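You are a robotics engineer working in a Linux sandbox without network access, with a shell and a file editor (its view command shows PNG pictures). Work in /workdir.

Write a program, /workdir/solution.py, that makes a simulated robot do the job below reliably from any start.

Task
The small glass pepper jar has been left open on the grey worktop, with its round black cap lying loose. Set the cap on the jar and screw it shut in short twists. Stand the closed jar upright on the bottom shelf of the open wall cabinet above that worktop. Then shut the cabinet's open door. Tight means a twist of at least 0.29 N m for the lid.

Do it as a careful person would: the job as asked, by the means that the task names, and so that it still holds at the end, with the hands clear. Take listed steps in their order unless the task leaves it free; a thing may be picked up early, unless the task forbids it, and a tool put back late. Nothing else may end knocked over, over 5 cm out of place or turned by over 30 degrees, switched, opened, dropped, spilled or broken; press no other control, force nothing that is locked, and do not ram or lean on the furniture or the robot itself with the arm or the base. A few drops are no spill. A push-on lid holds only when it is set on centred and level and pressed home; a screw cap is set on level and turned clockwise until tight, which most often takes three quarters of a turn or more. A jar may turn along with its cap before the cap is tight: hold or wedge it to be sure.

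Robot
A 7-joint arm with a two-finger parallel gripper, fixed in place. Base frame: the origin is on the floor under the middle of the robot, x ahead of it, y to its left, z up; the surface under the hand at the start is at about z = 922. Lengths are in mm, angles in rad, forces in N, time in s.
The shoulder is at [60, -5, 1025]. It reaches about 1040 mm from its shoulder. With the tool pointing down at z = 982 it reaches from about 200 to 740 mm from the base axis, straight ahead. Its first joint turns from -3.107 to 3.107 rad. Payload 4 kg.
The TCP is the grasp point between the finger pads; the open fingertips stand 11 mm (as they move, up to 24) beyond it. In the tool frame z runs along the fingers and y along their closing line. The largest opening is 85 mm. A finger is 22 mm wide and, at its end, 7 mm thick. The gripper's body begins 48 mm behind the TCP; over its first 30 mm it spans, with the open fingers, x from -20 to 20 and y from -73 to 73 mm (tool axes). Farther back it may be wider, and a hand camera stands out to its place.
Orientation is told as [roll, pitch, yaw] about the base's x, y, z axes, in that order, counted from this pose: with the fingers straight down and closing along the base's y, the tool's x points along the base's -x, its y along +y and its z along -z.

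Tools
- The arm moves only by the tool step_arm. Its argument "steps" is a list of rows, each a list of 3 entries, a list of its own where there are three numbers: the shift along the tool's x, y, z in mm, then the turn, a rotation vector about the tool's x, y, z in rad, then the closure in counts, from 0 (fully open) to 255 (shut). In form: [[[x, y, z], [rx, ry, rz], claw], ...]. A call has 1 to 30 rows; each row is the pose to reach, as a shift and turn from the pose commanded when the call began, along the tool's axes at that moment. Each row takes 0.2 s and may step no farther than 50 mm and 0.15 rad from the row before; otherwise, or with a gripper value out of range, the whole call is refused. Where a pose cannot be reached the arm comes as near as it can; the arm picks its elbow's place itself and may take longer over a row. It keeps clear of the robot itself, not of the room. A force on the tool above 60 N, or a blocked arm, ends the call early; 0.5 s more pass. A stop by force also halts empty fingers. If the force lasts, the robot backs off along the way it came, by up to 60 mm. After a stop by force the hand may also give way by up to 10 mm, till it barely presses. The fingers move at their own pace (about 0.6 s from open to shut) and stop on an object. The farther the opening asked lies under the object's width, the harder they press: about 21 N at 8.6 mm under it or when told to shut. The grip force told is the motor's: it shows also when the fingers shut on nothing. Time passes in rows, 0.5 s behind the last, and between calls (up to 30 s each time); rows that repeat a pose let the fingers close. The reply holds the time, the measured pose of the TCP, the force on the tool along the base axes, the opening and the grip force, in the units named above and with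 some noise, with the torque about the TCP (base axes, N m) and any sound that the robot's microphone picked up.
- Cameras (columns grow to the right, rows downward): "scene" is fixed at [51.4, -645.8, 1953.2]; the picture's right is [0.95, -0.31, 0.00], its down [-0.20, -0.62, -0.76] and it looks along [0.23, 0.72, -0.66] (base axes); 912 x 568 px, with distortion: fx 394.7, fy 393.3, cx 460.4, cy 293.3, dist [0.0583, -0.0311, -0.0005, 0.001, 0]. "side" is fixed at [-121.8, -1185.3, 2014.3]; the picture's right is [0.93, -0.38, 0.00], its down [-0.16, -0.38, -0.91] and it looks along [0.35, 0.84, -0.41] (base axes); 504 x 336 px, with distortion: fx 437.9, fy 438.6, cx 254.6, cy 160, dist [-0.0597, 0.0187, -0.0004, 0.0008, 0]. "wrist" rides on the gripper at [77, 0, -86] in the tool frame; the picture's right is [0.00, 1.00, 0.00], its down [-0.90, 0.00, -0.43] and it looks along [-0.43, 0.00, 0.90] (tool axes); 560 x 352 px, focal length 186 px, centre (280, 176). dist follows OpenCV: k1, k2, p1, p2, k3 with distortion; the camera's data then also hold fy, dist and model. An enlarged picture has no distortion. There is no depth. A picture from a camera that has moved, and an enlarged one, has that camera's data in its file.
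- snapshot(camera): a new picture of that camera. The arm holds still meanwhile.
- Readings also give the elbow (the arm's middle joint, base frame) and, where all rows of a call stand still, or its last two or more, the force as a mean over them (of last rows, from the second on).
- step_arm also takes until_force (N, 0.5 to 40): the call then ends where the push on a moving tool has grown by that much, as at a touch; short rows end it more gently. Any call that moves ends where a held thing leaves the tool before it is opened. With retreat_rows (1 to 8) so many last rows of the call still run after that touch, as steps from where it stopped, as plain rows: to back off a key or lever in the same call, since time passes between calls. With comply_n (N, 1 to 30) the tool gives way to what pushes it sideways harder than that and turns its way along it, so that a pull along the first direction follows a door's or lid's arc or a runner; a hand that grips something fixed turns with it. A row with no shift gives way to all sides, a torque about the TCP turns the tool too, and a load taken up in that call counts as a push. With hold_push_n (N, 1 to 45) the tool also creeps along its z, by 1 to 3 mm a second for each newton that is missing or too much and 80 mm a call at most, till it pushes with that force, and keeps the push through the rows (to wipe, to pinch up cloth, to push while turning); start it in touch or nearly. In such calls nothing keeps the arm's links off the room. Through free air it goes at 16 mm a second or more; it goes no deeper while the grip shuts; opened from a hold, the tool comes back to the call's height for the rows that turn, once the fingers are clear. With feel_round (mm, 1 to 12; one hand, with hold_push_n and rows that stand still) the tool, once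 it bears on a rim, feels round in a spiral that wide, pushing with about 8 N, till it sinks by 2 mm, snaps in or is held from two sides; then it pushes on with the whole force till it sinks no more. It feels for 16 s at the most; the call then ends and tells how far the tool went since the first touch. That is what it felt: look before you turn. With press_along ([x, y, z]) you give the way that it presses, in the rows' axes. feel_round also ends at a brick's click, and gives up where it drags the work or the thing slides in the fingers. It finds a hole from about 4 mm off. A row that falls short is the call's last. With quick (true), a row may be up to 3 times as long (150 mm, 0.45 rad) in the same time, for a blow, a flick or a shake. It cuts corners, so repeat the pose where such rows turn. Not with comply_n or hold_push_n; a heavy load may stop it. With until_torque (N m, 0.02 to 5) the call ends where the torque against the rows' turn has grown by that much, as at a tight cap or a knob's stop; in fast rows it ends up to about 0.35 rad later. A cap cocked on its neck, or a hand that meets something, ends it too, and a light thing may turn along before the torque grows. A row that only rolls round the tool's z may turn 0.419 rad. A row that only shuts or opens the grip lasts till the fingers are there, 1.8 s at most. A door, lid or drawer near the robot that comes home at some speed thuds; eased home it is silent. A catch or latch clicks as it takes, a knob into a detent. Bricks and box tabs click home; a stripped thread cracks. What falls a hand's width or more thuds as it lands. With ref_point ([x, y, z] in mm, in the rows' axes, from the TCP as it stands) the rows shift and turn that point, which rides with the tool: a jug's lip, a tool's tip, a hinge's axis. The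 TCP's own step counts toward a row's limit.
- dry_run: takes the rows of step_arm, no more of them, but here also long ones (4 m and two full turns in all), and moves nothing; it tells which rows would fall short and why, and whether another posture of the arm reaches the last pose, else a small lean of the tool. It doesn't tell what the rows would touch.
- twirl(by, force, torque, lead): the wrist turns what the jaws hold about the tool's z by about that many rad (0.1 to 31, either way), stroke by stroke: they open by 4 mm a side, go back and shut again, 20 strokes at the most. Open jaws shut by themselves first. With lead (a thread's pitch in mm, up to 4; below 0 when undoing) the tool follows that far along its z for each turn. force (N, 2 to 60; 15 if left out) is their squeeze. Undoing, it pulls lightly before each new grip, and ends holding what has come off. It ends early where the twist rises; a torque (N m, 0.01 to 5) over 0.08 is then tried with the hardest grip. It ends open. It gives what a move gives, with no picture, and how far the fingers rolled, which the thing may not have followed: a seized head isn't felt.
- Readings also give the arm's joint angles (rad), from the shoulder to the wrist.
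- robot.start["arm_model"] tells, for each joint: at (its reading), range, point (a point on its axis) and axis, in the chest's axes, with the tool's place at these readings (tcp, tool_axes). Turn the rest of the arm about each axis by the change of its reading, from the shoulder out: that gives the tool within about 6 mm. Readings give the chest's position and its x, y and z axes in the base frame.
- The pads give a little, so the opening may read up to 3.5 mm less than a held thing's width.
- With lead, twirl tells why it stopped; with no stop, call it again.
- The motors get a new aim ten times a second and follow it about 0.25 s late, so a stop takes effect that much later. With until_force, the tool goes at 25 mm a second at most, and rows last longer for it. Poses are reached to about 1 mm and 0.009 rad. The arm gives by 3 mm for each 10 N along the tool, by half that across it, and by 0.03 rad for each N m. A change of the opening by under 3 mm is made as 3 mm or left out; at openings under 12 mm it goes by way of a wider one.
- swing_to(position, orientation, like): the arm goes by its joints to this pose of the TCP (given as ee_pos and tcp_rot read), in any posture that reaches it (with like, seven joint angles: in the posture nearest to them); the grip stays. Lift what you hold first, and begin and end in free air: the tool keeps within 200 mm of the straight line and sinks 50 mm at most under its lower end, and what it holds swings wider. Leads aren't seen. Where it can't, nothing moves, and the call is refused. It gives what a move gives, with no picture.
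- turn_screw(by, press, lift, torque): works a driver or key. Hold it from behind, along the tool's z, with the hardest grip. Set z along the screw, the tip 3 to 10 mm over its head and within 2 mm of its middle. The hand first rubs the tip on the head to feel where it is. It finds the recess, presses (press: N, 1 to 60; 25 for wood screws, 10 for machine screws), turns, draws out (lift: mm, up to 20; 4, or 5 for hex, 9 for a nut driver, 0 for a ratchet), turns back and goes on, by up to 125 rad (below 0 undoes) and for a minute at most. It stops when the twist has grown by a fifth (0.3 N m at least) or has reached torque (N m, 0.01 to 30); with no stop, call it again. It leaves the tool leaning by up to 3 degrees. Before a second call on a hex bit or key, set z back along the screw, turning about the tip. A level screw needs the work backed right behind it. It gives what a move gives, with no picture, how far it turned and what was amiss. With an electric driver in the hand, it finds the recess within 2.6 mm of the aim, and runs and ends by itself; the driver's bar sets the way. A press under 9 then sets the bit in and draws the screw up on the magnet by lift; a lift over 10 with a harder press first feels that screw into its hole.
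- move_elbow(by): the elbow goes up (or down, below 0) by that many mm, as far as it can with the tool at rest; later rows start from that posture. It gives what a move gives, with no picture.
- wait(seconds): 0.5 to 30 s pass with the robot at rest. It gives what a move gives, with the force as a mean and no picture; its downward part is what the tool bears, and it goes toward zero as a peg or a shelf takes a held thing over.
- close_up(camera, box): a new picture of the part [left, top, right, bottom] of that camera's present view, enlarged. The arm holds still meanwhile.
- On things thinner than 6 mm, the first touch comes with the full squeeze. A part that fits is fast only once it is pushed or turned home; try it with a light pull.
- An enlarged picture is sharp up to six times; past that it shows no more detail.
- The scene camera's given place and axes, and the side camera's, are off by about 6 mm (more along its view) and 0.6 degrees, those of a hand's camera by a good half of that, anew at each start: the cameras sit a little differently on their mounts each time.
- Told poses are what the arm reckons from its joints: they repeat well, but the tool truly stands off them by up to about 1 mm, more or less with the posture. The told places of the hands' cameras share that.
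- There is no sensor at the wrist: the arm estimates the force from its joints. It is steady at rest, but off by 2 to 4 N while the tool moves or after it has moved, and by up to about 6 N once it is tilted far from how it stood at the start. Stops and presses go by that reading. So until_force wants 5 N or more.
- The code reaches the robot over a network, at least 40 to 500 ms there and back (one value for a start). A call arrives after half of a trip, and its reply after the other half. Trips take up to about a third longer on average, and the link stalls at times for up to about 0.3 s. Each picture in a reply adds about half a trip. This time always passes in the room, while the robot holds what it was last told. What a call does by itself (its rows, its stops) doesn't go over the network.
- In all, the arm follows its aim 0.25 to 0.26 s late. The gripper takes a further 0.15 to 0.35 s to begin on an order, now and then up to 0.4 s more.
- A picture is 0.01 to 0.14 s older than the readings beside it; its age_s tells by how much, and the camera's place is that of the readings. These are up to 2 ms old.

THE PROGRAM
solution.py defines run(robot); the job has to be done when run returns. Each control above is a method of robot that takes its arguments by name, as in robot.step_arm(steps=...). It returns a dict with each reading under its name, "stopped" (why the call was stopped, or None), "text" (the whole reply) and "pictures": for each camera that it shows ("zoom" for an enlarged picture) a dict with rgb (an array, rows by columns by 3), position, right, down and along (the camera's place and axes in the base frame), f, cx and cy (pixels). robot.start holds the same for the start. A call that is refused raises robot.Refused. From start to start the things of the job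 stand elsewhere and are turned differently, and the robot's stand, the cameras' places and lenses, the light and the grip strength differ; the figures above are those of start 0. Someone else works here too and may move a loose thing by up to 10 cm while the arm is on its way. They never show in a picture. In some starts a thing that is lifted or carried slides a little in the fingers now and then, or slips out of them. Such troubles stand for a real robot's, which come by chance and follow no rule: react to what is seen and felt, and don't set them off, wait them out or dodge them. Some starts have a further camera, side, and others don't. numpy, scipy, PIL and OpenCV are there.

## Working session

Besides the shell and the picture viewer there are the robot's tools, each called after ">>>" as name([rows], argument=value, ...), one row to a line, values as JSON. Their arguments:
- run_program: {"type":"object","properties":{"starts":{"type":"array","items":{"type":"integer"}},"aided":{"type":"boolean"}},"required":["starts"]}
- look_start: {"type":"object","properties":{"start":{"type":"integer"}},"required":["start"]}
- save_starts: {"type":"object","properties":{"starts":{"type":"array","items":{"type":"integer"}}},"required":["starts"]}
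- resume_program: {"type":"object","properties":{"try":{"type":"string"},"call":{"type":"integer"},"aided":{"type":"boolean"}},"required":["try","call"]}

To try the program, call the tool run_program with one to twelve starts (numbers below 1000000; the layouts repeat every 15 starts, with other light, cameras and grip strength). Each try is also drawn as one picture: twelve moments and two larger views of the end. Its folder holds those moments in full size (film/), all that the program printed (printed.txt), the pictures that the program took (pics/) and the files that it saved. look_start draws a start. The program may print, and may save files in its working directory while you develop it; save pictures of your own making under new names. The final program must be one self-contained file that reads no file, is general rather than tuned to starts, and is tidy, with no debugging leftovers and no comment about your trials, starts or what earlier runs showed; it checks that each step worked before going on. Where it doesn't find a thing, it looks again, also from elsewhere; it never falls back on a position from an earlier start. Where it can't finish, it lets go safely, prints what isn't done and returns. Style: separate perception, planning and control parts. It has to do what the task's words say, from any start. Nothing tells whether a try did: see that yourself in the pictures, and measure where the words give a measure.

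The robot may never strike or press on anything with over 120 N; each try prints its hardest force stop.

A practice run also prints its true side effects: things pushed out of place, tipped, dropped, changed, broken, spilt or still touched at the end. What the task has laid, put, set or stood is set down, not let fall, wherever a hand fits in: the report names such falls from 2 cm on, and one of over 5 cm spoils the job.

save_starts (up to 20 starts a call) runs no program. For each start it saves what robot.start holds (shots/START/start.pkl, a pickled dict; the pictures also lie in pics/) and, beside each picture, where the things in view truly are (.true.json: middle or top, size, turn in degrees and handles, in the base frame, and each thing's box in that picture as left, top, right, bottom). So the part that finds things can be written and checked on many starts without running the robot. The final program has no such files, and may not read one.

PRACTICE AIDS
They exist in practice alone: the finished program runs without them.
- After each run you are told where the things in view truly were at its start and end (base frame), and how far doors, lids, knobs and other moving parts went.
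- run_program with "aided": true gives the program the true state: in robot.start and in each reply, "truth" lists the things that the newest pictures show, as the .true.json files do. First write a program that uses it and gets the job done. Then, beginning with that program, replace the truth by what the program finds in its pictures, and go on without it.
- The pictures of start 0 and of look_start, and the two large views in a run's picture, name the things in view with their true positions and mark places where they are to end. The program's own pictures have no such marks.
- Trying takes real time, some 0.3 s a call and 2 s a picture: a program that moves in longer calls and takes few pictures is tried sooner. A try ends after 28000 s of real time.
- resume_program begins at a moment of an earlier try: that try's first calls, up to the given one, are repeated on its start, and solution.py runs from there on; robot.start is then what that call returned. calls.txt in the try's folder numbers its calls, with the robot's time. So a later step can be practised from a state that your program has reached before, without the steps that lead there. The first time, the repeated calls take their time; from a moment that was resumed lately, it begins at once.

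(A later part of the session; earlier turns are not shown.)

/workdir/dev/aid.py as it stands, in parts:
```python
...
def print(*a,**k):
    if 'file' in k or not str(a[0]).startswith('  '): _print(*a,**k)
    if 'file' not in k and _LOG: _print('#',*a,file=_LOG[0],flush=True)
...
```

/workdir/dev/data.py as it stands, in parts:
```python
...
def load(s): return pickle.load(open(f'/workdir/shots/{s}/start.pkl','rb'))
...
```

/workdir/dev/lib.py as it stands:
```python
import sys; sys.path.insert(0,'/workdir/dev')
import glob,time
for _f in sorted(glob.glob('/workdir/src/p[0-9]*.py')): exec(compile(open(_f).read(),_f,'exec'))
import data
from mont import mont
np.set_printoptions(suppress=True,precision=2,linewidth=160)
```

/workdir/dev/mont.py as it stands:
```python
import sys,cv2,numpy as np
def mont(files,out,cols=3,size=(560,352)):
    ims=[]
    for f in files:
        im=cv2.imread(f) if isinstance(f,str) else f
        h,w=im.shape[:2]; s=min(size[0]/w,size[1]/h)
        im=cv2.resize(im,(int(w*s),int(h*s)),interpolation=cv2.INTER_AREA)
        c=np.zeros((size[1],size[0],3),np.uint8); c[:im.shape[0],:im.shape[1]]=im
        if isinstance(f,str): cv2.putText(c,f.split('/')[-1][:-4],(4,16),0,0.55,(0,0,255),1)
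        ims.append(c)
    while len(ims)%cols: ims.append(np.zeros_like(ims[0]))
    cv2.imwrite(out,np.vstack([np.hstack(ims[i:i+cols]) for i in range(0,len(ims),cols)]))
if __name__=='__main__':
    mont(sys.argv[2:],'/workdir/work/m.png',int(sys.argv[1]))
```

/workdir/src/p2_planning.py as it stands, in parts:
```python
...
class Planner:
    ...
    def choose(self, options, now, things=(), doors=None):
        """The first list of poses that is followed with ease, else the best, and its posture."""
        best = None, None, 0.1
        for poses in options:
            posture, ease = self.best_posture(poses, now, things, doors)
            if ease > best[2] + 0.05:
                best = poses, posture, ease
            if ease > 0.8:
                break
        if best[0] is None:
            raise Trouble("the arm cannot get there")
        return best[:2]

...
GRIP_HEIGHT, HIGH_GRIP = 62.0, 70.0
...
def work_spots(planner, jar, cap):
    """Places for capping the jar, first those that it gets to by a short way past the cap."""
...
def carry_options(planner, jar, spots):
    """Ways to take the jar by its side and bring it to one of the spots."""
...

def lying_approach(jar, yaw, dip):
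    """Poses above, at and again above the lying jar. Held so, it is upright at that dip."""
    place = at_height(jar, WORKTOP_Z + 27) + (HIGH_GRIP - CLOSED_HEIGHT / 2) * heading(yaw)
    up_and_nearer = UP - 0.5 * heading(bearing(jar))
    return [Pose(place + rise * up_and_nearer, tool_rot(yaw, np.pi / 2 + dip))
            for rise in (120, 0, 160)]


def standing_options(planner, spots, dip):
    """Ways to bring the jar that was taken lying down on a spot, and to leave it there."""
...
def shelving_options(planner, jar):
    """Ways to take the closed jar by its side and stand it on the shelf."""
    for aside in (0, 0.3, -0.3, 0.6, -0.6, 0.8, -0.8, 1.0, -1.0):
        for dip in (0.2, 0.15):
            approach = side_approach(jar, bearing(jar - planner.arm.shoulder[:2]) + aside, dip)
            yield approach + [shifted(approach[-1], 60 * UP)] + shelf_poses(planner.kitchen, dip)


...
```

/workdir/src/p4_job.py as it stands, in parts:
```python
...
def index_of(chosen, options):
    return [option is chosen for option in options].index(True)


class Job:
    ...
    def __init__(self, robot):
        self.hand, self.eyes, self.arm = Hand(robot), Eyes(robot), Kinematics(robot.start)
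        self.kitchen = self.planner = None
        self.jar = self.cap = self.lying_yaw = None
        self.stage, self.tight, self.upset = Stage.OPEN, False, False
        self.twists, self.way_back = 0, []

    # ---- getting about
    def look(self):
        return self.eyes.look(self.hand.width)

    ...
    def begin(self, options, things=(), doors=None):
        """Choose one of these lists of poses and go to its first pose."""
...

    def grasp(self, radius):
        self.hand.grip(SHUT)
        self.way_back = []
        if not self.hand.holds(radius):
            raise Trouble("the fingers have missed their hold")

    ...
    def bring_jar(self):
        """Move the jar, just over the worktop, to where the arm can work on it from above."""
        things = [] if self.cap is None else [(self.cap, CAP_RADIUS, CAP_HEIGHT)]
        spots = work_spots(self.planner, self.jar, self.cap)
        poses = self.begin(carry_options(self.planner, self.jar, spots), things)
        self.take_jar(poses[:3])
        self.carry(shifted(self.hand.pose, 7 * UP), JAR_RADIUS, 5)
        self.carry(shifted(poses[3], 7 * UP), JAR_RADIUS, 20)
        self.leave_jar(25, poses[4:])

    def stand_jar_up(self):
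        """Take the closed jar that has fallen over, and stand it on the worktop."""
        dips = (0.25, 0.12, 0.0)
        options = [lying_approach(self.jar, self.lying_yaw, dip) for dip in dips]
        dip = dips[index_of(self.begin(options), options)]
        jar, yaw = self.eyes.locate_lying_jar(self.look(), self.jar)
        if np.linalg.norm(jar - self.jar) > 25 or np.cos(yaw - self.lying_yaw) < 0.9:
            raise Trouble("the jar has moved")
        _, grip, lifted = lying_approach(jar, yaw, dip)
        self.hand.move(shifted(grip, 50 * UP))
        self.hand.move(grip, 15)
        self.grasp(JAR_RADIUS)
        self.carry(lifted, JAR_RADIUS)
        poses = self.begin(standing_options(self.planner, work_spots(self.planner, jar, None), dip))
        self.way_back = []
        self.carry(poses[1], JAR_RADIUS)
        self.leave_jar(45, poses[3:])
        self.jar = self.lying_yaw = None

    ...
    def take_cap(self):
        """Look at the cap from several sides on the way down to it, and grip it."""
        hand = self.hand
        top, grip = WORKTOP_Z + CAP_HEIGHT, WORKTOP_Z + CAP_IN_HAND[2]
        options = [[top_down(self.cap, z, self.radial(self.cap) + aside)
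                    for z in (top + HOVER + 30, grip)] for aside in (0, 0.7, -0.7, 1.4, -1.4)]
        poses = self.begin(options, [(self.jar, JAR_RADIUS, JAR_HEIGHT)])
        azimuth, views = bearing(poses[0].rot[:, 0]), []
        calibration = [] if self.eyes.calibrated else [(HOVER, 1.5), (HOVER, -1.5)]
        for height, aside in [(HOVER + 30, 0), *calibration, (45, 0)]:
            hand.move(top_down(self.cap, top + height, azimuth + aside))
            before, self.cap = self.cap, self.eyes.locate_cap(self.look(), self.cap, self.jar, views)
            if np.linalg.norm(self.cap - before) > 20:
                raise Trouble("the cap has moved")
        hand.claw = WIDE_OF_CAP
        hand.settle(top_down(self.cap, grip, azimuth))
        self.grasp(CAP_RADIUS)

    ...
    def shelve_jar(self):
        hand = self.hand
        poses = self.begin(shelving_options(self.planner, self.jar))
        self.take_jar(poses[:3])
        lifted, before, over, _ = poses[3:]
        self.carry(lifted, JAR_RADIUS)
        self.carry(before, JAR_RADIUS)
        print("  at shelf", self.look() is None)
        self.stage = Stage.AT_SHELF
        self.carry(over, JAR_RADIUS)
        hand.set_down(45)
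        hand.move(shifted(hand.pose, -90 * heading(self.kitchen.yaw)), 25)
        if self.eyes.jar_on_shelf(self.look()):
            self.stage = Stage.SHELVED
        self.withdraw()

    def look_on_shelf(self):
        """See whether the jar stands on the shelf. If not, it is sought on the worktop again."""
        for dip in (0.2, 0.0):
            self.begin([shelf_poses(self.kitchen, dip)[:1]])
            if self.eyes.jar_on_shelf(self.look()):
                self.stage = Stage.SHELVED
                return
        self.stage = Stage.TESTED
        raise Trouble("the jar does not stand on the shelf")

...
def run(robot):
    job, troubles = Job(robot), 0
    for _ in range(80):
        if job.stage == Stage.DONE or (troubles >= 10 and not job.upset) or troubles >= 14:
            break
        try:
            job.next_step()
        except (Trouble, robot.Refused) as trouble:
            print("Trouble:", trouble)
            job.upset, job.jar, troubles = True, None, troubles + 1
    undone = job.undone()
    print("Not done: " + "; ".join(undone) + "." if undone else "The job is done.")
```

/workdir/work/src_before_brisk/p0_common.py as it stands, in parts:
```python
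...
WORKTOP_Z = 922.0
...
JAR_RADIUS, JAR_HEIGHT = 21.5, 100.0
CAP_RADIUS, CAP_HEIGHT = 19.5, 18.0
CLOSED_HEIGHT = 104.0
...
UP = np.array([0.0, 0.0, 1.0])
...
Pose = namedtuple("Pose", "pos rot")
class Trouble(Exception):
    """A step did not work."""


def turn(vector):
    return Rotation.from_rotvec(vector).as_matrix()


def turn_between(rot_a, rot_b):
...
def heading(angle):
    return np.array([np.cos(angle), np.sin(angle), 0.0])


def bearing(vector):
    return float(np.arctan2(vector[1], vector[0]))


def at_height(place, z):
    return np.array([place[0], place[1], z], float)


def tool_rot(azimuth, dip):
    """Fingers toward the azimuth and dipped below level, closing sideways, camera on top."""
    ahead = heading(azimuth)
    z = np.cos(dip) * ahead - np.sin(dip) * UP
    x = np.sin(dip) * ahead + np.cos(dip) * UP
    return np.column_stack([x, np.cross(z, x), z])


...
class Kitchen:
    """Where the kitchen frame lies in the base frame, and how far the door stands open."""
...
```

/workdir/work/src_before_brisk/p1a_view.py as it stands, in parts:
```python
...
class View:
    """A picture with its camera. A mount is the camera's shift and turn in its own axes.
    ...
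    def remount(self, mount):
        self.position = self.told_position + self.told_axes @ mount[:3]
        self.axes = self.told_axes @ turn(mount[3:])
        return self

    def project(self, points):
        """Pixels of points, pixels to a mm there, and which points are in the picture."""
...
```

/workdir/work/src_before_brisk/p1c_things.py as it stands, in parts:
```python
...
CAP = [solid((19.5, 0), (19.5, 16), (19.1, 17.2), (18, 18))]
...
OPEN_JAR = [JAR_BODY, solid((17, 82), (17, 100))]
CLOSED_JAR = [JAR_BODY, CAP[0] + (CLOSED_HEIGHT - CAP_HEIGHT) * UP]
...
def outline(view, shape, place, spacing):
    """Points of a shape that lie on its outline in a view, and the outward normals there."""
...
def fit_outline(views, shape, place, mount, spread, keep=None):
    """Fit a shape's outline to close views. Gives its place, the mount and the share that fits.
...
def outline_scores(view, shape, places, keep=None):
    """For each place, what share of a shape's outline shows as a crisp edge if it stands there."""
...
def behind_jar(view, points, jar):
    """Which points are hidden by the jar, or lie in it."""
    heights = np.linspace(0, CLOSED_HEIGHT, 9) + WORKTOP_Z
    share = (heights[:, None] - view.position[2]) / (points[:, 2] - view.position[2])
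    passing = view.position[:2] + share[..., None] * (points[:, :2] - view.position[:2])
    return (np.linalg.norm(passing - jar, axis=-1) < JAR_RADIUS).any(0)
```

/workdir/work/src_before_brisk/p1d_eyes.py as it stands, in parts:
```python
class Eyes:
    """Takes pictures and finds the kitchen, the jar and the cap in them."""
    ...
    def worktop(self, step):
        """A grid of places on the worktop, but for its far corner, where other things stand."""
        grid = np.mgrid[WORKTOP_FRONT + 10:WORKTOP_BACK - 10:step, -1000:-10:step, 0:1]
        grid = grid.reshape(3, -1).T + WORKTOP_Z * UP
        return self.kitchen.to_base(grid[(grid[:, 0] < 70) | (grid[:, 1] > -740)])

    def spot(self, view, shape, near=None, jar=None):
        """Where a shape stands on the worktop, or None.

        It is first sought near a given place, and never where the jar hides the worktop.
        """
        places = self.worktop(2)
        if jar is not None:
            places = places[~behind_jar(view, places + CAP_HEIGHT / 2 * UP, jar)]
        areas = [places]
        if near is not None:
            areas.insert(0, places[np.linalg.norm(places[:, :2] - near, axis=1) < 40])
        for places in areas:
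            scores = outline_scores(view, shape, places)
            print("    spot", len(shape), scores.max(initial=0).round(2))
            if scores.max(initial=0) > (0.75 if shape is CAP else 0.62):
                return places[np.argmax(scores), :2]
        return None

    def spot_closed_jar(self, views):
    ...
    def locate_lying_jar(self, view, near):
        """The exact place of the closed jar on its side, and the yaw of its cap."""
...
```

```bash
cd /workdir; cat > dev/ds.py <<'E'
from lib import *
import re,json
from PIL import Image
def pic(f):
    c=json.load(open(f[:-4]+'.json')); c['rgb']=np.array(Image.open(f).convert('RGB')); return c
def snaps(run):
    """(call, who, file, zoomfile, jar, lid, width, mount)"""
    fs=sorted(glob.glob(run+'/pics/*_wrist.png'))[1:]; zs=sorted(glob.glob(run+'/pics/*zoom*.png'))
    out=[];k=0;z=0;w=85;mount=np.zeros(6)
    for l in open(run+'/log.txt'):
        m=re.search(r' w ([\d.]+) ',l)
        if m and not l.startswith('#'): w=float(m[1])
        m=re.match(r'#\s+cap \[.*?\] \[(.*?)\] \[(.*?)\]',l)
        if m: mount=np.r_[np.array(m[1].split(),float),np.radians(np.array(m[2].split(),float))]
        if ' close_up wrist' in l:
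            if out and z<len(zs): out[-1]['zoom']=zs[z]
            z+=1
        if ' snapshot wrist' in l:
            j=re.search(r"'spice jar', (\[.*?\]), (\S+), (\d+)\)",l); c=re.search(r"'lid', (\[.*?\]), (\S+), (\d+)\)",l)
            if k<len(fs): out.append(dict(run=run.split('/')[-1],n=int(l.split()[0]),who=l.split()[1],f=fs[k],jar=j and np.array(eval(j[1])),tilt=j and int(j[3]),lid=c and np.array(eval(c[1])),w=w,mount=mount))
            k+=1
    return out
E
cat > dev/k2.py <<'E'
from ds import *
for s in snaps('/workdir/runs/054_start415'):
    if not s['who'].startswith(('follow','take_jar')): continue
    v=View(pic(s['f']),s['w']).remount(s['mount'])
    r=[]
    for dz in (-6,0,4,8,12,16):
        P=at_height(s['jar'],WORKTOP_Z+dz)+np.mgrid[-24:25:2,-24:25:2,0:1].reshape(3,-1).T
        sc=outline_scores(v,OPEN_JAR,P); r.append('%d:%.2f%s'%(dz,sc.max(),(P[sc.argmax()]-s['jar'])[:2]))
    print(s['n'],s['who'],*r)
E
cd dev; python3 k2.py; grep -h "#   cap" ../runs/05[34]*/log.txt | awk 'NR%4==0' | cut -c1-100
```

```text
14 take_jar/look/look -6:0.81[2. 0.] 0:0.72[-2.  2.] 4:0.63[-2.  4.] 8:0.65[-4.  6.] 12:0.56[-6.  8.] 16:0.51[-4. 12.]
16 follow_jar/look/look -6:0.74[-2.  2.] 0:0.52[0. 0.] 4:0.47[0. 0.] 8:0.44[-2.  2.] 12:0.41[ 12. -16.] 16:0.40[-2.  2.]
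28 take_jar/look/look -6:0.79[2. 0.] 0:0.72[0. 2.] 4:0.64[-4.  4.] 8:0.60[-4.  6.] 12:0.56[-6.  8.] 16:0.49[-8. 10.]
30 follow_jar/look/look -6:0.73[-2.  2.] 0:0.54[0. 0.] 4:0.50[0. 0.] 8:0.47[-2.  2.] 12:0.42[ 12. -16.] 16:0.39[  8. -14.]
44 take_jar/look/look -6:0.79[2. 0.] 0:0.79[-2.  2.] 4:0.64[-4.  4.] 8:0.62[-6.  4.] 12:0.55[-8.  6.] 16:0.46[-2.  4.]
46 follow_jar/look/look -6:0.78[-2.  2.] 0:0.57[0. 0.] 4:0.54[0. 0.] 8:0.47[-2.  2.] 12:0.43[-4.  2.] 16:0.39[-10.  10.]
55 take_jar/look/look -6:0.80[2. 0.] 0:0.77[-2.  2.] 4:0.71[-4.  2.] 8:0.65[-6.  4.] 12:0.56[-10.   6.] 16:0.49[-10.   6.]
57 follow_jar/look/look -6:0.75[-2.  2.] 0:0.58[0. 0.] 4:0.48[2. 0.] 8:0.49[-2.  2.] 12:0.41[-2.  2.] 16:0.39[-10.  10.]
66 take_jar/look/look -6:0.80[2. 0.] 0:0.75[-2.  2.] 4:0.70[-4.  2.] 8:0.66[-6.  4.] 12:0.53[-8.  4.] 16:0.46[-12.   6.]
68 follow_jar/look/look -6:0.77[-2.  2.] 0:0.61[0. 0.] 4:0.50[0. 0.] 8:0.47[-2.  2.] 12:0.42[16. -8.] 16:0.40[-8. 10.]
77 take_jar/look/look -6:0.79[2. 0.] 0:0.76[-2.  2.] 4:0.68[-4.  2.] 8:0.62[-6.  4.] 12:0.52[-10.   6.] 16:0.46[-12.   6.]
79 follow_jar/look/look -6:0.76[-2.  2.] 0:0.59[0. 0.] 4:0.49[0. 0.] 8:0.48[-2.  2.] 12:0.42[-2.  2.] 16:0.40[16. -8.]
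#   cap [550.21 -99.43 922.  ] [ 0.34 -1.65 -1.95] [-0.71  0.   -0.04] 0.97
#   cap [ 549.05 -101.95  922.  ] [ 1.37 -1.85 -4.24] [-0.09 -0.13 -0.15] 0.96
#   cap [ 424.28 -352.9   922.  ] [ 2.04  5.4  -2.76] [-0.27 -0.28 -0.13] 0.97
#   cap [550.79 -99.57 922.  ] [ 2.27 -1.13 -5.5 ] [-0.46  0.17  0.1 ] 0.96
#   cap [550.77 -99.97 922.  ] [-0.01 -3.56 -6.21] [-0.5   0.29  0.16] 0.98
#   cap [ 550.62 -100.86  922.  ] [-0.63 -0.78  3.73] [-0.52 -0.1  -0.03] 0.98
#   cap [ 600.55 -149.83  922.  ] [  0.19   2.62 -14.9 ] [-0.13  0.26  0.17] 0.95
#   cap [500.67 -49.47 922.  ] [-1.96 -4.32 -0.59] [-0.41  0.29  0.22] 0.98
#   cap [ 388.36 -458.49  922.  ] [ 1.18  3.75 -6.84] [-0.41 -0.01  0.01] 0.95
#   cap [ 425.21 -353.2   922.  ] [-2.13 -3.68 -0.01] [-0.85  0.11  0.1 ] 0.98
#   cap [ 550.04 -100.28  922.  ] [-2.06 -0.43  2.46] [-0.58  0.53  0.21] 0.96
#   cap [ 600.35 -149.21  922.  ] [-0.63  0.42  0.2 ] [-0.27 -0.18 -0.11] 0.96
#   cap [550.23 -99.   922.  ] [ 4.16 -0.2   0.08] [-0.27 -0.21 -0.14] 0.97
#   cap [549.99  -0.87 922.  ] [ 0.29 -1.29  0.22] [-0.56  0.13  0.03] 0.98
#   cap [550.48 -99.77 922.  ] [-0.03  3.68 -7.38] [-0.03 -0.34 -0.13] 0.97
```

```bash
cd /workdir/dev; cat > k3.py <<'E'
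from ds import *
import collections,sys
R=collections.defaultdict(list)
for run in sorted(glob.glob('/workdir/runs/0[345]*')):
    if not glob.glob(run+'/log.txt') or not re.search(r'/(030|034|043|053|054)_',run): continue
    S=snaps(run)
    final=[s['mount'] for s in S][-1] if S else None
    for s in S:
        if s['jar'] is None or s['jar'][2]>1000 or s['jar'][2]<900: continue
        if not s['who'].startswith(('follow','take_jar','set_cap_on')): continue
        closed=s['lid'] is not None and np.linalg.norm(s['lid']-s['jar'])<50
        if not closed and s['lid'] is not None and np.linalg.norm((s['lid']-s['jar'])[:2])<15 and s['lid'][2]<1030: continue
        v=View(pic(s['f']),s['w']).remount(s['mount'])
        if s['who'].startswith('set_cap') and v.position[2]<1150: continue
        shape=CLOSED_JAR if closed else OPEN_JAR
        G=np.mgrid[-100:101:2,-100:101:2,0:1].reshape(3,-1).T; d=np.linalg.norm(G,axis=1)
        sc=outline_scores(v,shape,at_height(s['jar'],WORKTOP_Z)+G)
        kind=(s['who'].split('/')[0],'closed' if closed else 'open','cal' if s['mount'].any() else 'raw','lying' if s['tilt']>30 else '', 'top' if v.axes[2,0]**2<.01 and -v.axes[2,1]<-0.3 else '')
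        R[kind[:4]].append((round(sc[d<16].max(),2),round(sc[d>45].max(),2),round(sc.max(),2),s['run'][:3]+s['run'][9:]+':%d'%s['n']))
for k,v in sorted(R.items()):
    v.sort(); print(k,len(v),'true low',[(float(a),n) for a,b,c,n in v[:6]],'median',v[len(v)//2][0],'false high',sorted([float(b) for a,b,c,n in v])[-4:], 'any' , max(c for a,b,c,n in v))
E
time python3 k3.py
```

```text
('follow_jar', 'closed', 'cal', '') 158 true low [(0.66, '030113:76'), (0.68, '030111:105'), (0.69, '030111:78'), (0.7, '030114:74'), (0.7, '030114:101'), (0.71, '053404:98')] median 0.8 false high [0.55, 0.56, 0.56, 0.58] any 0.95
('follow_jar', 'closed', 'cal', 'lying') 6 true low [(0.24, '030107:218'), (0.24, '030107:260'), (0.24, '030107:232'), (0.25, '030107:246'), (0.25, '030107:204'), (0.39, '034300:152')] median 0.25 false high [0.26, 0.26, 0.26, 0.27] any 0.48
('follow_jar', 'open', 'raw', '') 45 true low [(0.53, '054415:30'), (0.55, '054415:16'), (0.56, '054415:68'), (0.56, '054415:79'), (0.58, '054415:46'), (0.6, '054415:57')] median 0.79 false high [0.41, 0.42, 0.47, 0.49] any 0.89
('set_cap_on', 'open', 'cal', '') 40 true low [(0.66, '053402:46'), (0.67, '054408:52'), (0.67, '053407:45'), (0.68, '053404:48'), (0.68, '030113:39'), (0.69, '043305:49')] median 0.75 false high [0.29, 0.29, 0.3, 0.33] any 0.88
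('take_jar', 'closed', 'cal', '') 36 true low [(0.84, '054412:112'), (0.85, '054410:114'), (0.86, '034314:266'), (0.87, '043301:120'), (0.87, '053407:192'), (0.88, '043309:119')] median 0.91 false high [0.42, 0.42, 0.42, 0.43] any 0.95
('take_jar', 'open', 'raw', '') 37 true low [(0.67, '054415:14'), (0.7, '054415:28'), (0.72, '054415:66'), (0.73, '034312:11'), (0.74, '054415:55'), (0.74, '053402:11')] median 0.85 false high [0.51, 0.51, 0.51, 0.53] any 0.93
real	0m34.465s
user	0m33.158s
sys	0m0.960s
```

```bash
cd /workdir; cp -r src work/src_before_depth; python3 - <<'E'
import re
def sub(f,a,b):
    s=open(f).read(); assert s.count(a)==1,(f,a,s.count(a)); open(f,'w').write(s.replace(a,b))
sub('src/p0_common.py','''    """A step did not work."""

''','''    """A step did not work."""


class Unseen(Trouble):
    """A thing was not made out from where the camera stood."""

''')
f='src/p1d_eyes.py'
sub(f,'''        It is first sought near a given place, and never where the jar hides the worktop.
        """
        places = self.worktop(2)
        if jar is not None:
            places = places[~behind_jar(view, places + CAP_HEIGHT / 2 * UP, jar)]
        areas = [places]
        if near is not None:
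            areas.insert(0, places[np.linalg.norm(places[:, :2] - near, axis=1) < 40])
        for places in areas:
            scores = outline_scores(view, shape, places)
            print("    spot", len(shape), scores.max(initial=0).round(2))
            if scores.max(initial=0) > (0.75 if shape is CAP else 0.62):
                return places[np.argmax(scores), :2]
        return None
''','''        Less is asked of it near an expected place. It is not sought where the jar hides the view.
        """
        places = self.worktop(2)
        if jar is not None:
            places = places[~behind_jar(view, places + CAP_HEIGHT / 2 * UP, jar)]
        expected = np.linalg.norm(places[:, :2] - (np.inf if near is None else near), axis=1) < 30
        if expected.any() and not self.calibrated:
            self.gauge_depth(view, shape, places[expected])
        scores = outline_scores(view, shape, places) + 0.1 * expected
        print("    spot", len(shape), scores.max().round(2), self.mount[2])
        found = scores.max() > (0.75 if shape is CAP else 0.62)
        return places[np.argmax(scores), :2] if found else None

    def gauge_depth(self, view, shape, places):
        """Find how far along its view the camera sits, by the size of a shape at these places."""
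        depths = np.arange(-18, 19, 6)
        mounts = [self.mount] + [np.r_[self.mount[:2], depth, self.mount[3:]] for depth in depths]
        scores = [outline_scores(view.remount(mount), shape, places).max()
                  - 0.005 * abs(mount[2] - self.mount[2]) for mount in mounts]
        if max(scores) > 0.62:
            self.mount = mounts[np.argmax(scores)]
        view.remount(self.mount)
''')
s=open(f).read().replace('raise Trouble(','raise Unseen(').rstrip()+'\n\n\n'; open(f,'w').write(s)
f='src/p2_planning.py'
sub(f,'''def lying_approach(jar, yaw, dip):
    """Poses above, at and again above the lying jar. Held so, it is upright at that dip."""
    place = at_height(jar, WORKTOP_Z + 27) + (HIGH_GRIP - CLOSED_HEIGHT / 2) * heading(yaw)
    up_and_nearer = UP - 0.5 * heading(bearing(jar))
    return [Pose(place + rise * up_and_nearer, tool_rot(yaw, np.pi / 2 + dip))
            for rise in (120, 0, 160)]
''','''def lying_approach(jar, yaw, dip, spot):
    """Poses above and at the lying jar, and up toward a spot. Held so, it is upright at that dip."""
    place = at_height(jar, WORKTOP_Z + 27) + (HIGH_GRIP - CLOSED_HEIGHT / 2) * heading(yaw)
    slant = UP + 0.5 * at_height(spot - jar, 0) / max(np.linalg.norm(spot - jar), 80)
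    return [Pose(place + rise * slant, tool_rot(yaw, np.pi / 2 + dip)) for rise in (120, 0, 160)]
''')
f='src/p4_job.py'
sub(f,'''        dips = (0.25, 0.12, 0.0)
        options = [lying_approach(self.jar, self.lying_yaw, dip) for dip in dips]
        dip = dips[index_of(self.begin(options), options)]
        jar, yaw = self.eyes.locate_lying_jar(self.look(), self.jar)
        if np.linalg.norm(jar - self.jar) > 25 or np.cos(yaw - self.lying_yaw) < 0.9:
            raise Trouble("the jar has moved")
        _, grip, lifted = lying_approach(jar, yaw, dip)
''','''        jar, yaw, dips = self.jar, self.lying_yaw, (0.25, 0.12, 0.03)
        spots = work_spots(self.planner, jar, None)
        options = [lying_approach(jar, yaw, dip, spots[0]) for dip in dips]
        dip = dips[index_of(self.begin(options), options)]
        self.jar, self.lying_yaw = self.eyes.locate_lying_jar(self.look(), jar)
        if np.linalg.norm(self.jar - jar) > 25 or np.cos(self.lying_yaw - yaw) < 0.9:
            return
        _, grip, lifted = lying_approach(self.jar, self.lying_yaw, dip, spots[0])
''')
sub(f,"standing_options(self.planner, work_spots(self.planner, jar, None), dip))","standing_options(self.planner, spots, dip))")
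sub(f,"for dip in (0.2, 0.0):","for dip in (0.2, 0.03):")
sub(f,"        self.twists, self.way_back = 0, []\n","        self.twists, self.failed_looks, self.way_back = 0, 0, []\n")
sub(f,'''    def grasp(self, radius):''','''    def varied(self, options):
        """The options in a new order after each failed look, so as to look from elsewhere."""
        options = list(options)
        first = 2 * self.failed_looks % max(len(options), 1)
        return options[first:] + options[:first]

    def grasp(self, radius):''')
sub(f,"self.begin(carry_options(self.planner, self.jar, spots), things)","self.begin(self.varied(carry_options(self.planner, self.jar, spots)), things)")
sub(f,"self.begin(options, [(self.jar, JAR_RADIUS, JAR_HEIGHT)])","self.begin(self.varied(options), [(self.jar, JAR_RADIUS, JAR_HEIGHT)])")
sub(f,"self.begin(shelving_options(self.planner, self.jar))","self.begin(self.varied(shelving_options(self.planner, self.jar)))")
sub(f,'''            job.upset, job.jar, troubles = True, None, troubles + 1
''','''            job.upset, job.jar, troubles = True, None, troubles + 1
            job.failed_looks += isinstance(trouble, Unseen)
''')
E
cat > dev/k4.py <<'E'
from ds import *
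import collections,sys,builtins
R=collections.defaultdict(list)
class Rb: start={'pictures':{}}
P=builtins.print; last=[None]
def fake(*a,**k): last[0]=a
for run in sorted(glob.glob('/workdir/runs/0[345]*')):
    if not glob.glob(run+'/log.txt') or not re.search(r'/(034|043|053|054)_',run): continue
    S=snaps(run)
    m=re.search(r'#   survey \[.*?\] \S.*?\[\s*([-\d.]+)\s+([-\d.]+)\s+0\.\s*\] ([-\d.e]+)',open(run+'/log.txt').read())
    if not m: continue
    e=Eyes(Rb); e.kitchen=Kitchen(*map(float,m.groups())); raw=[]
    ncap=0
    for s in S:
        if s['jar'] is None or s['jar'][2]>1000 or s['jar'][2]<900: continue
        if not s['who'].startswith(('follow','take_jar','set_cap_on','take_cap')): continue
        closed=s['lid'] is not None and np.linalg.norm(s['lid']-s['jar'])<50
        if s['mount'].any(): e.mount=s['mount']; e.calibrated=True
        v=View(pic(s['f']),s['w']).remount(e.mount)
        if s['who'].startswith('set_cap') and v.position[2]<1150: continue
        iscap=s['who'].startswith('take_cap')
        shape=CAP if iscap else CLOSED_JAR if closed else OPEN_JAR
        true=(s['lid'] if iscap else s['jar'])[:2]
        builtins.print=fake; t=time.time()
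        p=e.spot(v,shape,true+[6,-7],s['jar'][:2] if iscap else None)
        builtins.print=P; t=time.time()-t
        if not e.calibrated: raw.append((float(round(e.mount[2])),float(last[0][2])))
        R[(s['who'].split('/')[0],e.calibrated,s['tilt']>30)].append((float(last[0][2]),None if p is None else round(float(np.linalg.norm(p-true)),1),round(t,1),s['run'][:3]+s['run'][9:]+':%d'%s['n']))
    print(run[-12:],raw,S[-1]['mount'][2])
for k,v in sorted(R.items()):
    v.sort(key=lambda x:x[0]); print(k,len(v),v[:4],'maxerr',max([x[1] or 0 for x in v]),'none',sum(x[1] is None for x in v),'t',max(x[2] for x in v))
E
cd dev; time python3 k4.py; grep -h "^# Trouble" ../runs/0[3-5]*/log.txt | cut -c1-70 | sort | uniq -c | sort -rn
```

```text
034_start300 [(0.0, 1.02), (0.0, 0.91), (0.0, 1.08)] 1.42
034_start310 [(-6.0, 0.9), (-6.0, 0.89), (-6.0, 1.09)] -11.12
034_start311 [(0.0, 1.0), (0.0, 0.95), (0.0, 1.07)] -2.45
034_start312 [(0.0, 0.87), (-6.0, 0.91), (-6.0, 1.06)] -9.29
034_start313 [(0.0, 0.92), (0.0, 0.9), (0.0, 1.08)] -4.59
034_start314 [(0.0, 0.97), (-6.0, 0.94), (-6.0, 1.09)] -6.04
043_start301 [(0.0, 0.97), (0.0, 0.94), (0.0, 1.08)] -3.77
043_start302 [(0.0, 0.97), (-6.0, 0.94), (-6.0, 1.09)] -6.78
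043_start303 [(0.0, 0.96), (-6.0, 0.91), (-6.0, 1.08)] -5.02
043_start304 [(0.0, 0.93), (-6.0, 0.89), (-6.0, 1.06)] -5.91
043_start305 [(0.0, 0.89), (0.0, 0.91), (0.0, 1.06)] -0.53
043_start306 [(0.0, 0.98), (-6.0, 0.92), (-6.0, 1.08)] -3.92
043_start307 [(0.0, 0.97), (-6.0, 0.95), (-6.0, 1.09)] -3.91
043_start308 [(0.0, 1.01), (0.0, 0.95), (0.0, 1.08)] -3.56
043_start309 [(0.0, 0.96), (0.0, 0.96), (0.0, 1.09)] -2.54
043_start311 [(0.0, 0.99), (0.0, 0.97), (0.0, 1.08)] -2.29
053_start400 [(0.0, 0.94), (0.0, 0.9), (0.0, 1.07)] -1.95
053_start401 [(0.0, 1.01), (-6.0, 0.95), (-6.0, 1.08)] -4.24
053_start402 [(0.0, 0.85), (0.0, 0.9), (0.0, 1.07)] -2.76
053_start403 [(0.0, 0.88), (0.0, 0.92), (0.0, 1.08)] -5.5
053_start404 [(0.0, 0.96), (-6.0, 0.9), (-6.0, 1.09)] -6.21
053_start405 [(0.0, 0.91), (6.0, 0.87), (6.0, 1.07)] 3.73
053_start406 [(-12.0, 0.94), (-12.0, 0.95), (-12.0, 1.07)] -14.9
053_start407 [(0.0, 0.98), (0.0, 0.92), (0.0, 1.06)] -0.59
054_start408 [(0.0, 0.94), (0.0, 0.92), (0.0, 1.06)] -6.84
054_start409 [(6.0, 0.93), (0.0, 0.91), (0.0, 1.06)] -0.01
054_start410 [(0.0, 0.89), (0.0, 0.84), (0.0, 1.08)] 2.46
054_start411 [(0.0, 1.0), (0.0, 1.0), (0.0, 1.08)] 0.2
054_start412 [(0.0, 0.9), (0.0, 0.95), (0.0, 1.08)] 0.08
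054_start413 [(0.0, 1.0), (0.0, 0.89), (0.0, 1.08)] 0.22
054_start414 [(0.0, 1.0), (-6.0, 0.97), (-6.0, 1.06)] -7.38
054_start415 [(-6.0, 0.92), (-12.0, 0.88), (-12.0, 0.94), (-18.0, 0.94), (-18.0, 0.89), (-18.0, 0.91), (-12.0, 0.94), (-12.0, 0.95), (-12.0, 0.9), (-12.0, 0.94), (-12.0, 0.93), (-12.0, 0.94)] 0.0
('follow_jar', False, False) 37 [(0.84, 2.7, 0.9, '054410:16'), (0.87, 1.2, 1.2, '053405:16'), (0.88, 0.4, 1.0, '054415:16'), (0.89, 1.3, 1.3, '034310:17')] maxerr 5.9 none 0 t 1.5
('follow_jar', True, False) 124 [(0.78, 0.7, 0.9, '053404:98'), (0.8, 2.7, 1.0, '053402:76'), (0.8, 0.8, 0.9, '053407:94'), (0.8, 1.6, 0.7, '054411:77')] maxerr 8.4 none 0 t 1.7
('follow_jar', True, True) 1 [(0.55, None, 0.8, '034300:152')] maxerr 0 none 1 t 0.8
('set_cap_on', True, False) 32 [(0.74, 5.1, 1.0, '053402:46'), (0.74, 14.5, 0.8, '054408:52'), (0.78, 0.9, 0.8, '053407:45'), (0.79, 1.4, 0.9, '034312:46')] maxerr 14.5 none 0 t 1.0
('take_cap', False, False) 31 [(1.06, 4.8, 0.6, '034312:28'), (1.06, 2.0, 0.6, '043304:30'), (1.06, 6.4, 0.6, '043305:31'), (1.06, 1.5, 0.5, '053407:27')] maxerr 6.4 none 0 t 0.6
('take_cap', True, False) 93 [(0.96, 2.0, 0.4, '034312:38'), (1.0, 1.5, 0.3, '034313:42'), (1.02, 0.9, 0.4, '053402:38'), (1.03, 0.5, 0.3, '034300:39')] maxerr 6.9 none 0 t 0.5
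('take_jar', False, False) 37 [(0.85, 5.9, 1.1, '053402:11'), (0.87, 5.5, 1.0, '034312:11'), (0.88, 4.9, 1.2, '053403:16'), (0.89, 5.6, 1.2, '043305:15')] maxerr 5.9 none 0 t 1.5
('take_jar', True, False) 36 [(0.93, 3.0, 1.0, '054412:112'), (0.95, 3.4, 1.1, '054410:114'), (0.96, 6.5, 1.2, '034314:266'), (0.96, 3.3, 1.2, '053402:180')] maxerr 6.9 none 0 t 1.4
     12 # Trouble: the jar is not in sight
      8 # Trouble: the arm cannot get there
      6 # Trouble: stopped in row 4: the held thing left the tool; the command
      5 # Trouble: the jar was not found
      4 # Trouble: stopped in row 1: the force on the tool passed its limit at
      2 # Trouble: stopped in row 3: the held thing left the tool; the command
      1 # Trouble: what was held has slipped
      1 # Trouble: the jar has moved
      1 # Trouble: the arm was blocked; the commanded pose is now the measured
      1 # Trouble: stopped in row 7: the held thing left the tool; the command
      1 # Trouble: stopped in row 6: the held thing left the tool; the command
      1 # Trouble: stopped in row 1: the held thing left the tool; the command
real	5m37.031s
user	6m56.822s
sys	0m2.477s
```

```bash
cd /workdir; sed -n '/^50 /,/^64 /p' runs/054_start408/log.txt | cut -c1-170 | head -30; grep -l "arm cannot get" runs/0[3-5]*/log.txt; python3 - <<'E'
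import glob,re,numpy as np
for f in sorted(glob.glob('/workdir/runs/0*/log.txt')):
    last={}; held=False
    for l in open(f):
        m=re.search(r' w ([\d.]+) ([\d.]+)',l)
        if m and float(m[2])>5: last={}
        if 'press_palm' in l: last={}
        for name in ('spice jar','lid'):
            j=re.search(r"'%s', (\[.*?\])"%name,l)
            if j:
                p=np.array(eval(j[1]))
                if name in last and np.linalg.norm(p-last[name])>8 and p[2]<1020 and abs(p[2]-last[name][2])<3: print(f.split('/')[-2],l.split()[:2],name,last[name],p)
                last[name]=p
E
```

```text
50 set_cap_on/carry/move t 100.8 p [388.7, -458.4, 1087.6] F [0.0, -1.9, -0.9] M [0.26, -0.03, -0.13] w 38.8 25.7 q [-0.93  0.64  0.04  0.81 -0.02  1.69  0.02]  
51 set_cap_on/carry/move t 103.1 p [252.6, -529.2, 1107.2] F [1.1, -0.2, -0.4] M [0.05, 0.22, 0.02] w 38.8 25.3 q [-1.22  0.65  0.02  0.75 -0.01  1.75  0.52]  
52 set_cap_on/look/look snapshot wrist ('spice jar', [259.0, -533.0, 972.0], 14.0, 0) ('lid', [254.0, -530.0, 1092.0], -34.0, 1) 90.0
53 set_cap_on/cap_in_hand/look_closer close_up wrist ('spice jar', [259.0, -533.0, 972.0], 14.0, 0) ('lid', [254.0, -530.0, 1092.0], -34.0, 1) 90.0
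#   held [ 2.19 -0.71 21.87] 0.78 0.89
#     spot 2 0.64
54 set_cap_on/locate_jar/look_closer close_up wrist ('spice jar', [259.0, -533.0, 972.0], 14.0, 0) ('lid', [254.0, -530.0, 1092.0], -34.0, 1) 90.0
#   jar [ 258.96 -531.84  922.  ] 0.63
55 set_cap_on/settle/move t 105.4 p [265.6, -537.3, 1053.4] F [0.3, -0.3, 0.5] M [-0.06, 0.04, 0.02] w 38.8 25.4 q [-1.15  0.87  0.06  0.5   0.04  1.95  0.49]  
56 _run/next_step/set_cap_on t 109.1 p [258.6, -532.1, 1040.7] F [0.4, -2.2, -0.5] M [0.29, 0.12, 0.06] w 38.8 25.6 q [-1.21  0.65  0.02  0.96 -0.01  1.54  0.51]  
57 next_step/set_cap_on/feel t 111.2 p [258.9, -531.8, 1034.1] F [0.3, -2.7, -0.1] M [0.27, 0.12, 0.22] w 38.8 25.7 q [-1.21  0.65  0.02  0.98 -0.01  1.52  0.51]  stopped
#   hook True 1034.1 [ 0.  0. 24.]
58 _run/next_step/spin_cap_down t 113.9 p [259.0, -532.4, 1033.6] F [0.7, -2.0, 9.2] M [0.28, 0.02, 0.1] w 38.8 25.3 q [-1.09  0.65  0.28  0.99 -0.16  1.51 -0.51]  
59 next_step/spin_cap_down/grip t 115.8 p [259.0, -532.1, 1033.6] F [0.1, -1.4, 0.0] M [0.18, -0.01, 0.03] w 60.1 0.0 q [-1.09  0.64  0.28  1.   -0.16  1.51 -0.51]  mean 
60 spin_cap_down/settle/move t 119.1 p [259.3, -532.0, 1026.2] F [-0.1, -1.9, -0.9] M [0.21, -0.09, 0.03] w 60.1 0.0 q [-1.2   0.65  0.03  0.99 -0.02  1.5   0.56]  
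61 spin_cap_down/settle/move t 120.0 p [257.9, -531.7, 1032.8] F [0.5, -2.1, 0.0] M [0.35, 0.03, 0.03] w 60.1 0.0 q [-1.2   0.64  0.03  0.99 -0.02  1.51  0.57]  
62 spin_cap_down/grasp/grip t 122.2 p [258.3, -531.7, 1033.0] F [0.8, -2.2, 0.4] M [0.33, 0.07, 0.05] w 39.2 25.6 q [-1.2   0.64  0.03  0.99 -0.02  1.51  0.57]  mean forc
63 _run/next_step/spin_cap_down t 125.0 p [259.2, -531.8, 1032.0] F [-0.4, -1.4, 10.7] M [0.32, -0.34, 0.13] w 39.2 25.9 q [-1.08  0.64  0.28  1.01 -0.17  1.5  -0.45]  
64 next_step/spin_cap_down/grip t 126.9 p [259.2, -531.8, 1032.1] F [-0.7, -1.5, 0.0] M [0.27, -0.14, 0.1] w 60.1 0.1 q [-1.08  0.64  0.28  1.01 -0.17  1.5  -0.45]  mean 
runs/034_start300/log.txt
023_start7 ['65', '_run_code/_run/tr'] lid [ 566. -247. 1018.] [ 564. -239. 1017.]
```

```bash
cd /workdir/dev; cat > k5.py <<'E'
from ds import *
ims=[]
for run,n in (('054_start408',52),('053_start402',46),('053_start407',45)):
    s=[s for s in snaps('/workdir/runs/'+run) if s['n']==n][0]
    v=View(pic(s['f']),s['w']).remount(s['mount'])
    G=np.mgrid[-30:31:1,-30:31:1,0:1].reshape(3,-1).T
    P=at_height(s['jar'],WORKTOP_Z)+G
    sc=outline_scores(v,OPEN_JAR,P); M=sc.reshape(61,61)
    pk=np.argwhere((M==ndimage.maximum_filter(M,7))&(M>0.5)); print(run,[(tuple(map(int,p-30)),round(M[tuple(p)],2)) for p in pk])
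    pts,_=outline(v,OPEN_JAR,at_height(s['jar'],WORKTOP_Z),4); px,_,seen=v.project(pts+at_height(s['jar'],WORKTOP_Z))
    im=cv2.resize(v.rgb[100:260,210:350],None,fx=3,fy=3,interpolation=cv2.INTER_CUBIC)
    for p,k in zip(px,seen): cv2.circle(im,tuple(np.int32((p-[210,100]+.5)*3)),1,(0,255,0) if k else (255,0,0),-1)
    ims.append(im)
Image.fromarray(np.hstack(ims)).save('/tmp/m.png')
E
python3 k5.py
```

```text
054_start408 [((-9, 9), np.float64(0.65)), ((-1, 1), np.float64(0.67))]
053_start402 [((-10, 6), np.float64(0.65)), ((-9, 12), np.float64(0.62)), ((-1, 0), np.float64(0.69))]
053_start407 [((-17, 6), np.float64(0.54)), ((-13, -3), np.float64(0.57)), ((-12, 2), np.float64(0.6)), ((-1, 1), np.float64(0.69))]
```

View /tmp/m.png

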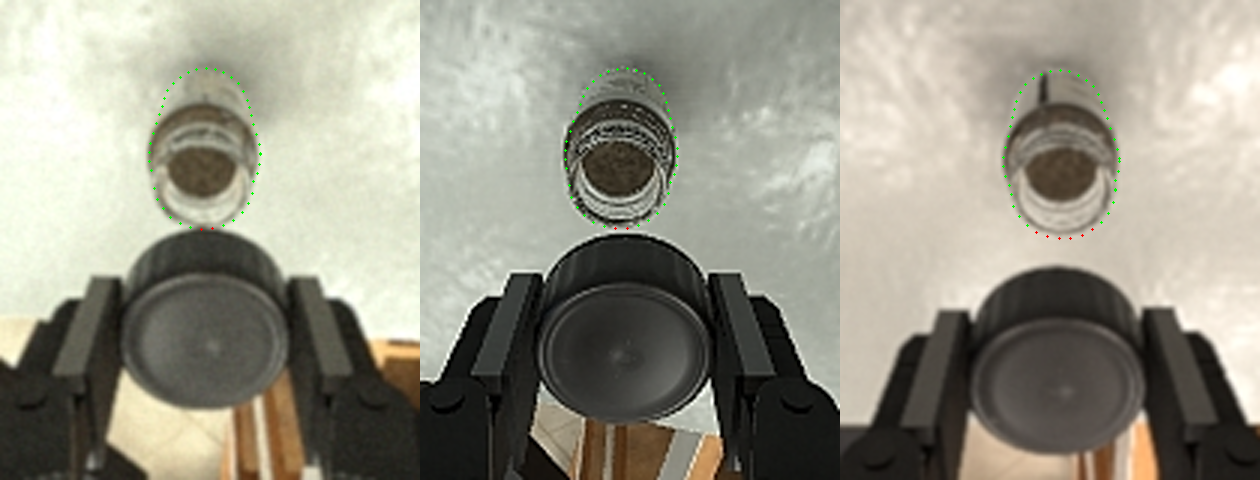

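```bash
cd /workdir/dev; cat > k6.py <<'E'
from ds import *
import sys
for run in sorted(glob.glob('/workdir/runs/0[345]*')):
    if not glob.glob(run+'/log.txt') or not re.search(r'/(034|043|053|054)_',run): continue
    for s in snaps(run):
        if not s['who'].startswith('set_cap_on') or 'zoom' not in s: continue
        v=View(pic(s['f']),s['w']).remount(s['mount'])
        if v.position[2]<1150: continue
        z=View(pic(s['zoom']),s['w']).remount(s['mount'])
        T=at_height(s['jar'],WORKTOP_Z)
        G=np.mgrid[-30:31:1,-30:31:1,0:1].reshape(3,-1).T
        sc=outline_scores(v,OPEN_JAR,T+G); M=sc.reshape(61,61)
        pk=np.argwhere((M==ndimage.maximum_filter(M,9))&(M>M.max()-0.15)); pk=sorted(pk,key=lambda p:-M[tuple(p)])[:4]
        out=[]
        for p in pk:
            place,_,share=fit_outline([z],OPEN_JAR,T+np.r_[p-30,0],s['mount'],np.r_[20,20,0,np.zeros(6)])
            out.append('d%.0f s%.2f -> e%.1f sh%.2f |'%(np.linalg.norm(p-30),M[tuple(p)],np.linalg.norm(place-T),share))
        print(run[-12:],s['n'],*out)
E
python3 k6.py
```

```text
034_start300 47 d1 s0.85 -> e0.3 sh0.87 |
034_start310 49 d2 s0.79 -> e0.2 sh0.76 | d15 s0.65 -> e8.1 sh0.38 |
034_start311 45 d1 s0.83 -> e1.4 sh0.76 |
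034_start312 46 d1 s0.75 -> e0.8 sh0.82 | d11 s0.65 -> e0.7 sh0.80 |
034_start313 50 d1 s0.77 -> e1.0 sh0.75 | d13 s0.67 -> e2.2 sh0.40 |
034_start314 48 d1 s0.82 -> e1.1 sh0.78 | d12 s0.69 -> e6.8 sh0.34 |
043_start301 46 d1 s0.82 -> e0.5 sh0.88 |
043_start302 45 d1 s0.68 -> e0.5 sh0.74 | d12 s0.60 -> e0.5 sh0.75 |
043_start303 52 d1 s0.89 -> e1.4 sh0.83 |
043_start304 48 d1 s0.83 -> e0.4 sh0.77 |
043_start305 49 d1 s0.75 -> e1.3 sh0.76 | d8 s0.61 -> e1.3 sh0.76 |
043_start306 46 d0 s0.88 -> e0.8 sh0.80 |
043_start307 48 d1 s0.75 -> e0.9 sh0.69 | d12 s0.67 -> e1.0 sh0.74 |
043_start308 47 d1 s0.82 -> e0.5 sh0.78 | d13 s0.68 -> e0.5 sh0.76 |
043_start309 45 d1 s0.82 -> e0.5 sh0.80 |
043_start311 45 d1 s0.84 -> e1.4 sh0.67 |
053_start400 47 d1 s0.83 -> e0.5 sh0.76 | d6 s0.71 -> e0.5 sh0.76 | d13 s0.68 -> e0.4 sh0.75 |
053_start401 45 d2 s0.82 -> e1.6 sh0.80 |
053_start401 53 d1 s0.79 -> e1.5 sh0.77 |
053_start402 46 d1 s0.69 -> e0.6 sh0.79 | d12 s0.65 -> e0.6 sh0.79 |
053_start403 50 d1 s0.73 -> e1.4 sh0.68 | d11 s0.69 -> e2.1 sh0.35 |
053_start404 48 d1 s0.73 -> e0.6 sh0.81 | d5 s0.66 -> e0.6 sh0.82 | d13 s0.62 -> e6.9 sh0.31 | d13 s0.60 -> e7.2 sh0.36 |
053_start405 48 d1 s0.81 -> e1.1 sh0.81 | d10 s0.68 -> e1.1 sh0.81 |
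053_start406 46 d1 s0.72 -> e1.1 sh0.82 | d11 s0.63 -> e9.0 sh0.35 | d15 s0.60 -> e2.4 sh0.36 |
053_start407 45 d1 s0.69 -> e0.8 sh0.72 | d12 s0.60 -> e14.2 sh0.34 | d13 s0.57 -> e14.2 sh0.34 |
054_start408 52 d1 s0.67 -> e1.2 sh0.64 | d13 s0.65 -> e1.2 sh0.65 |
054_start409 49 d1 s0.79 -> e1.6 sh0.81 | d11 s0.69 -> e1.6 sh0.82 |
054_start410 48 d1 s0.72 -> e1.0 sh0.73 | d12 s0.62 -> e1.0 sh0.73 |
054_start411 48 d1 s0.80 -> e0.6 sh0.82 | d11 s0.65 -> e0.6 sh0.83 |
054_start412 48 d1 s0.79 -> e1.4 sh0.74 | d10 s0.68 -> e1.4 sh0.77 |
054_start413 48 d0 s0.78 -> e0.8 sh0.79 | d15 s0.65 -> e5.5 sh0.35 |
054_start414 45 d0 s0.86 -> e0.8 sh0.83 |
```

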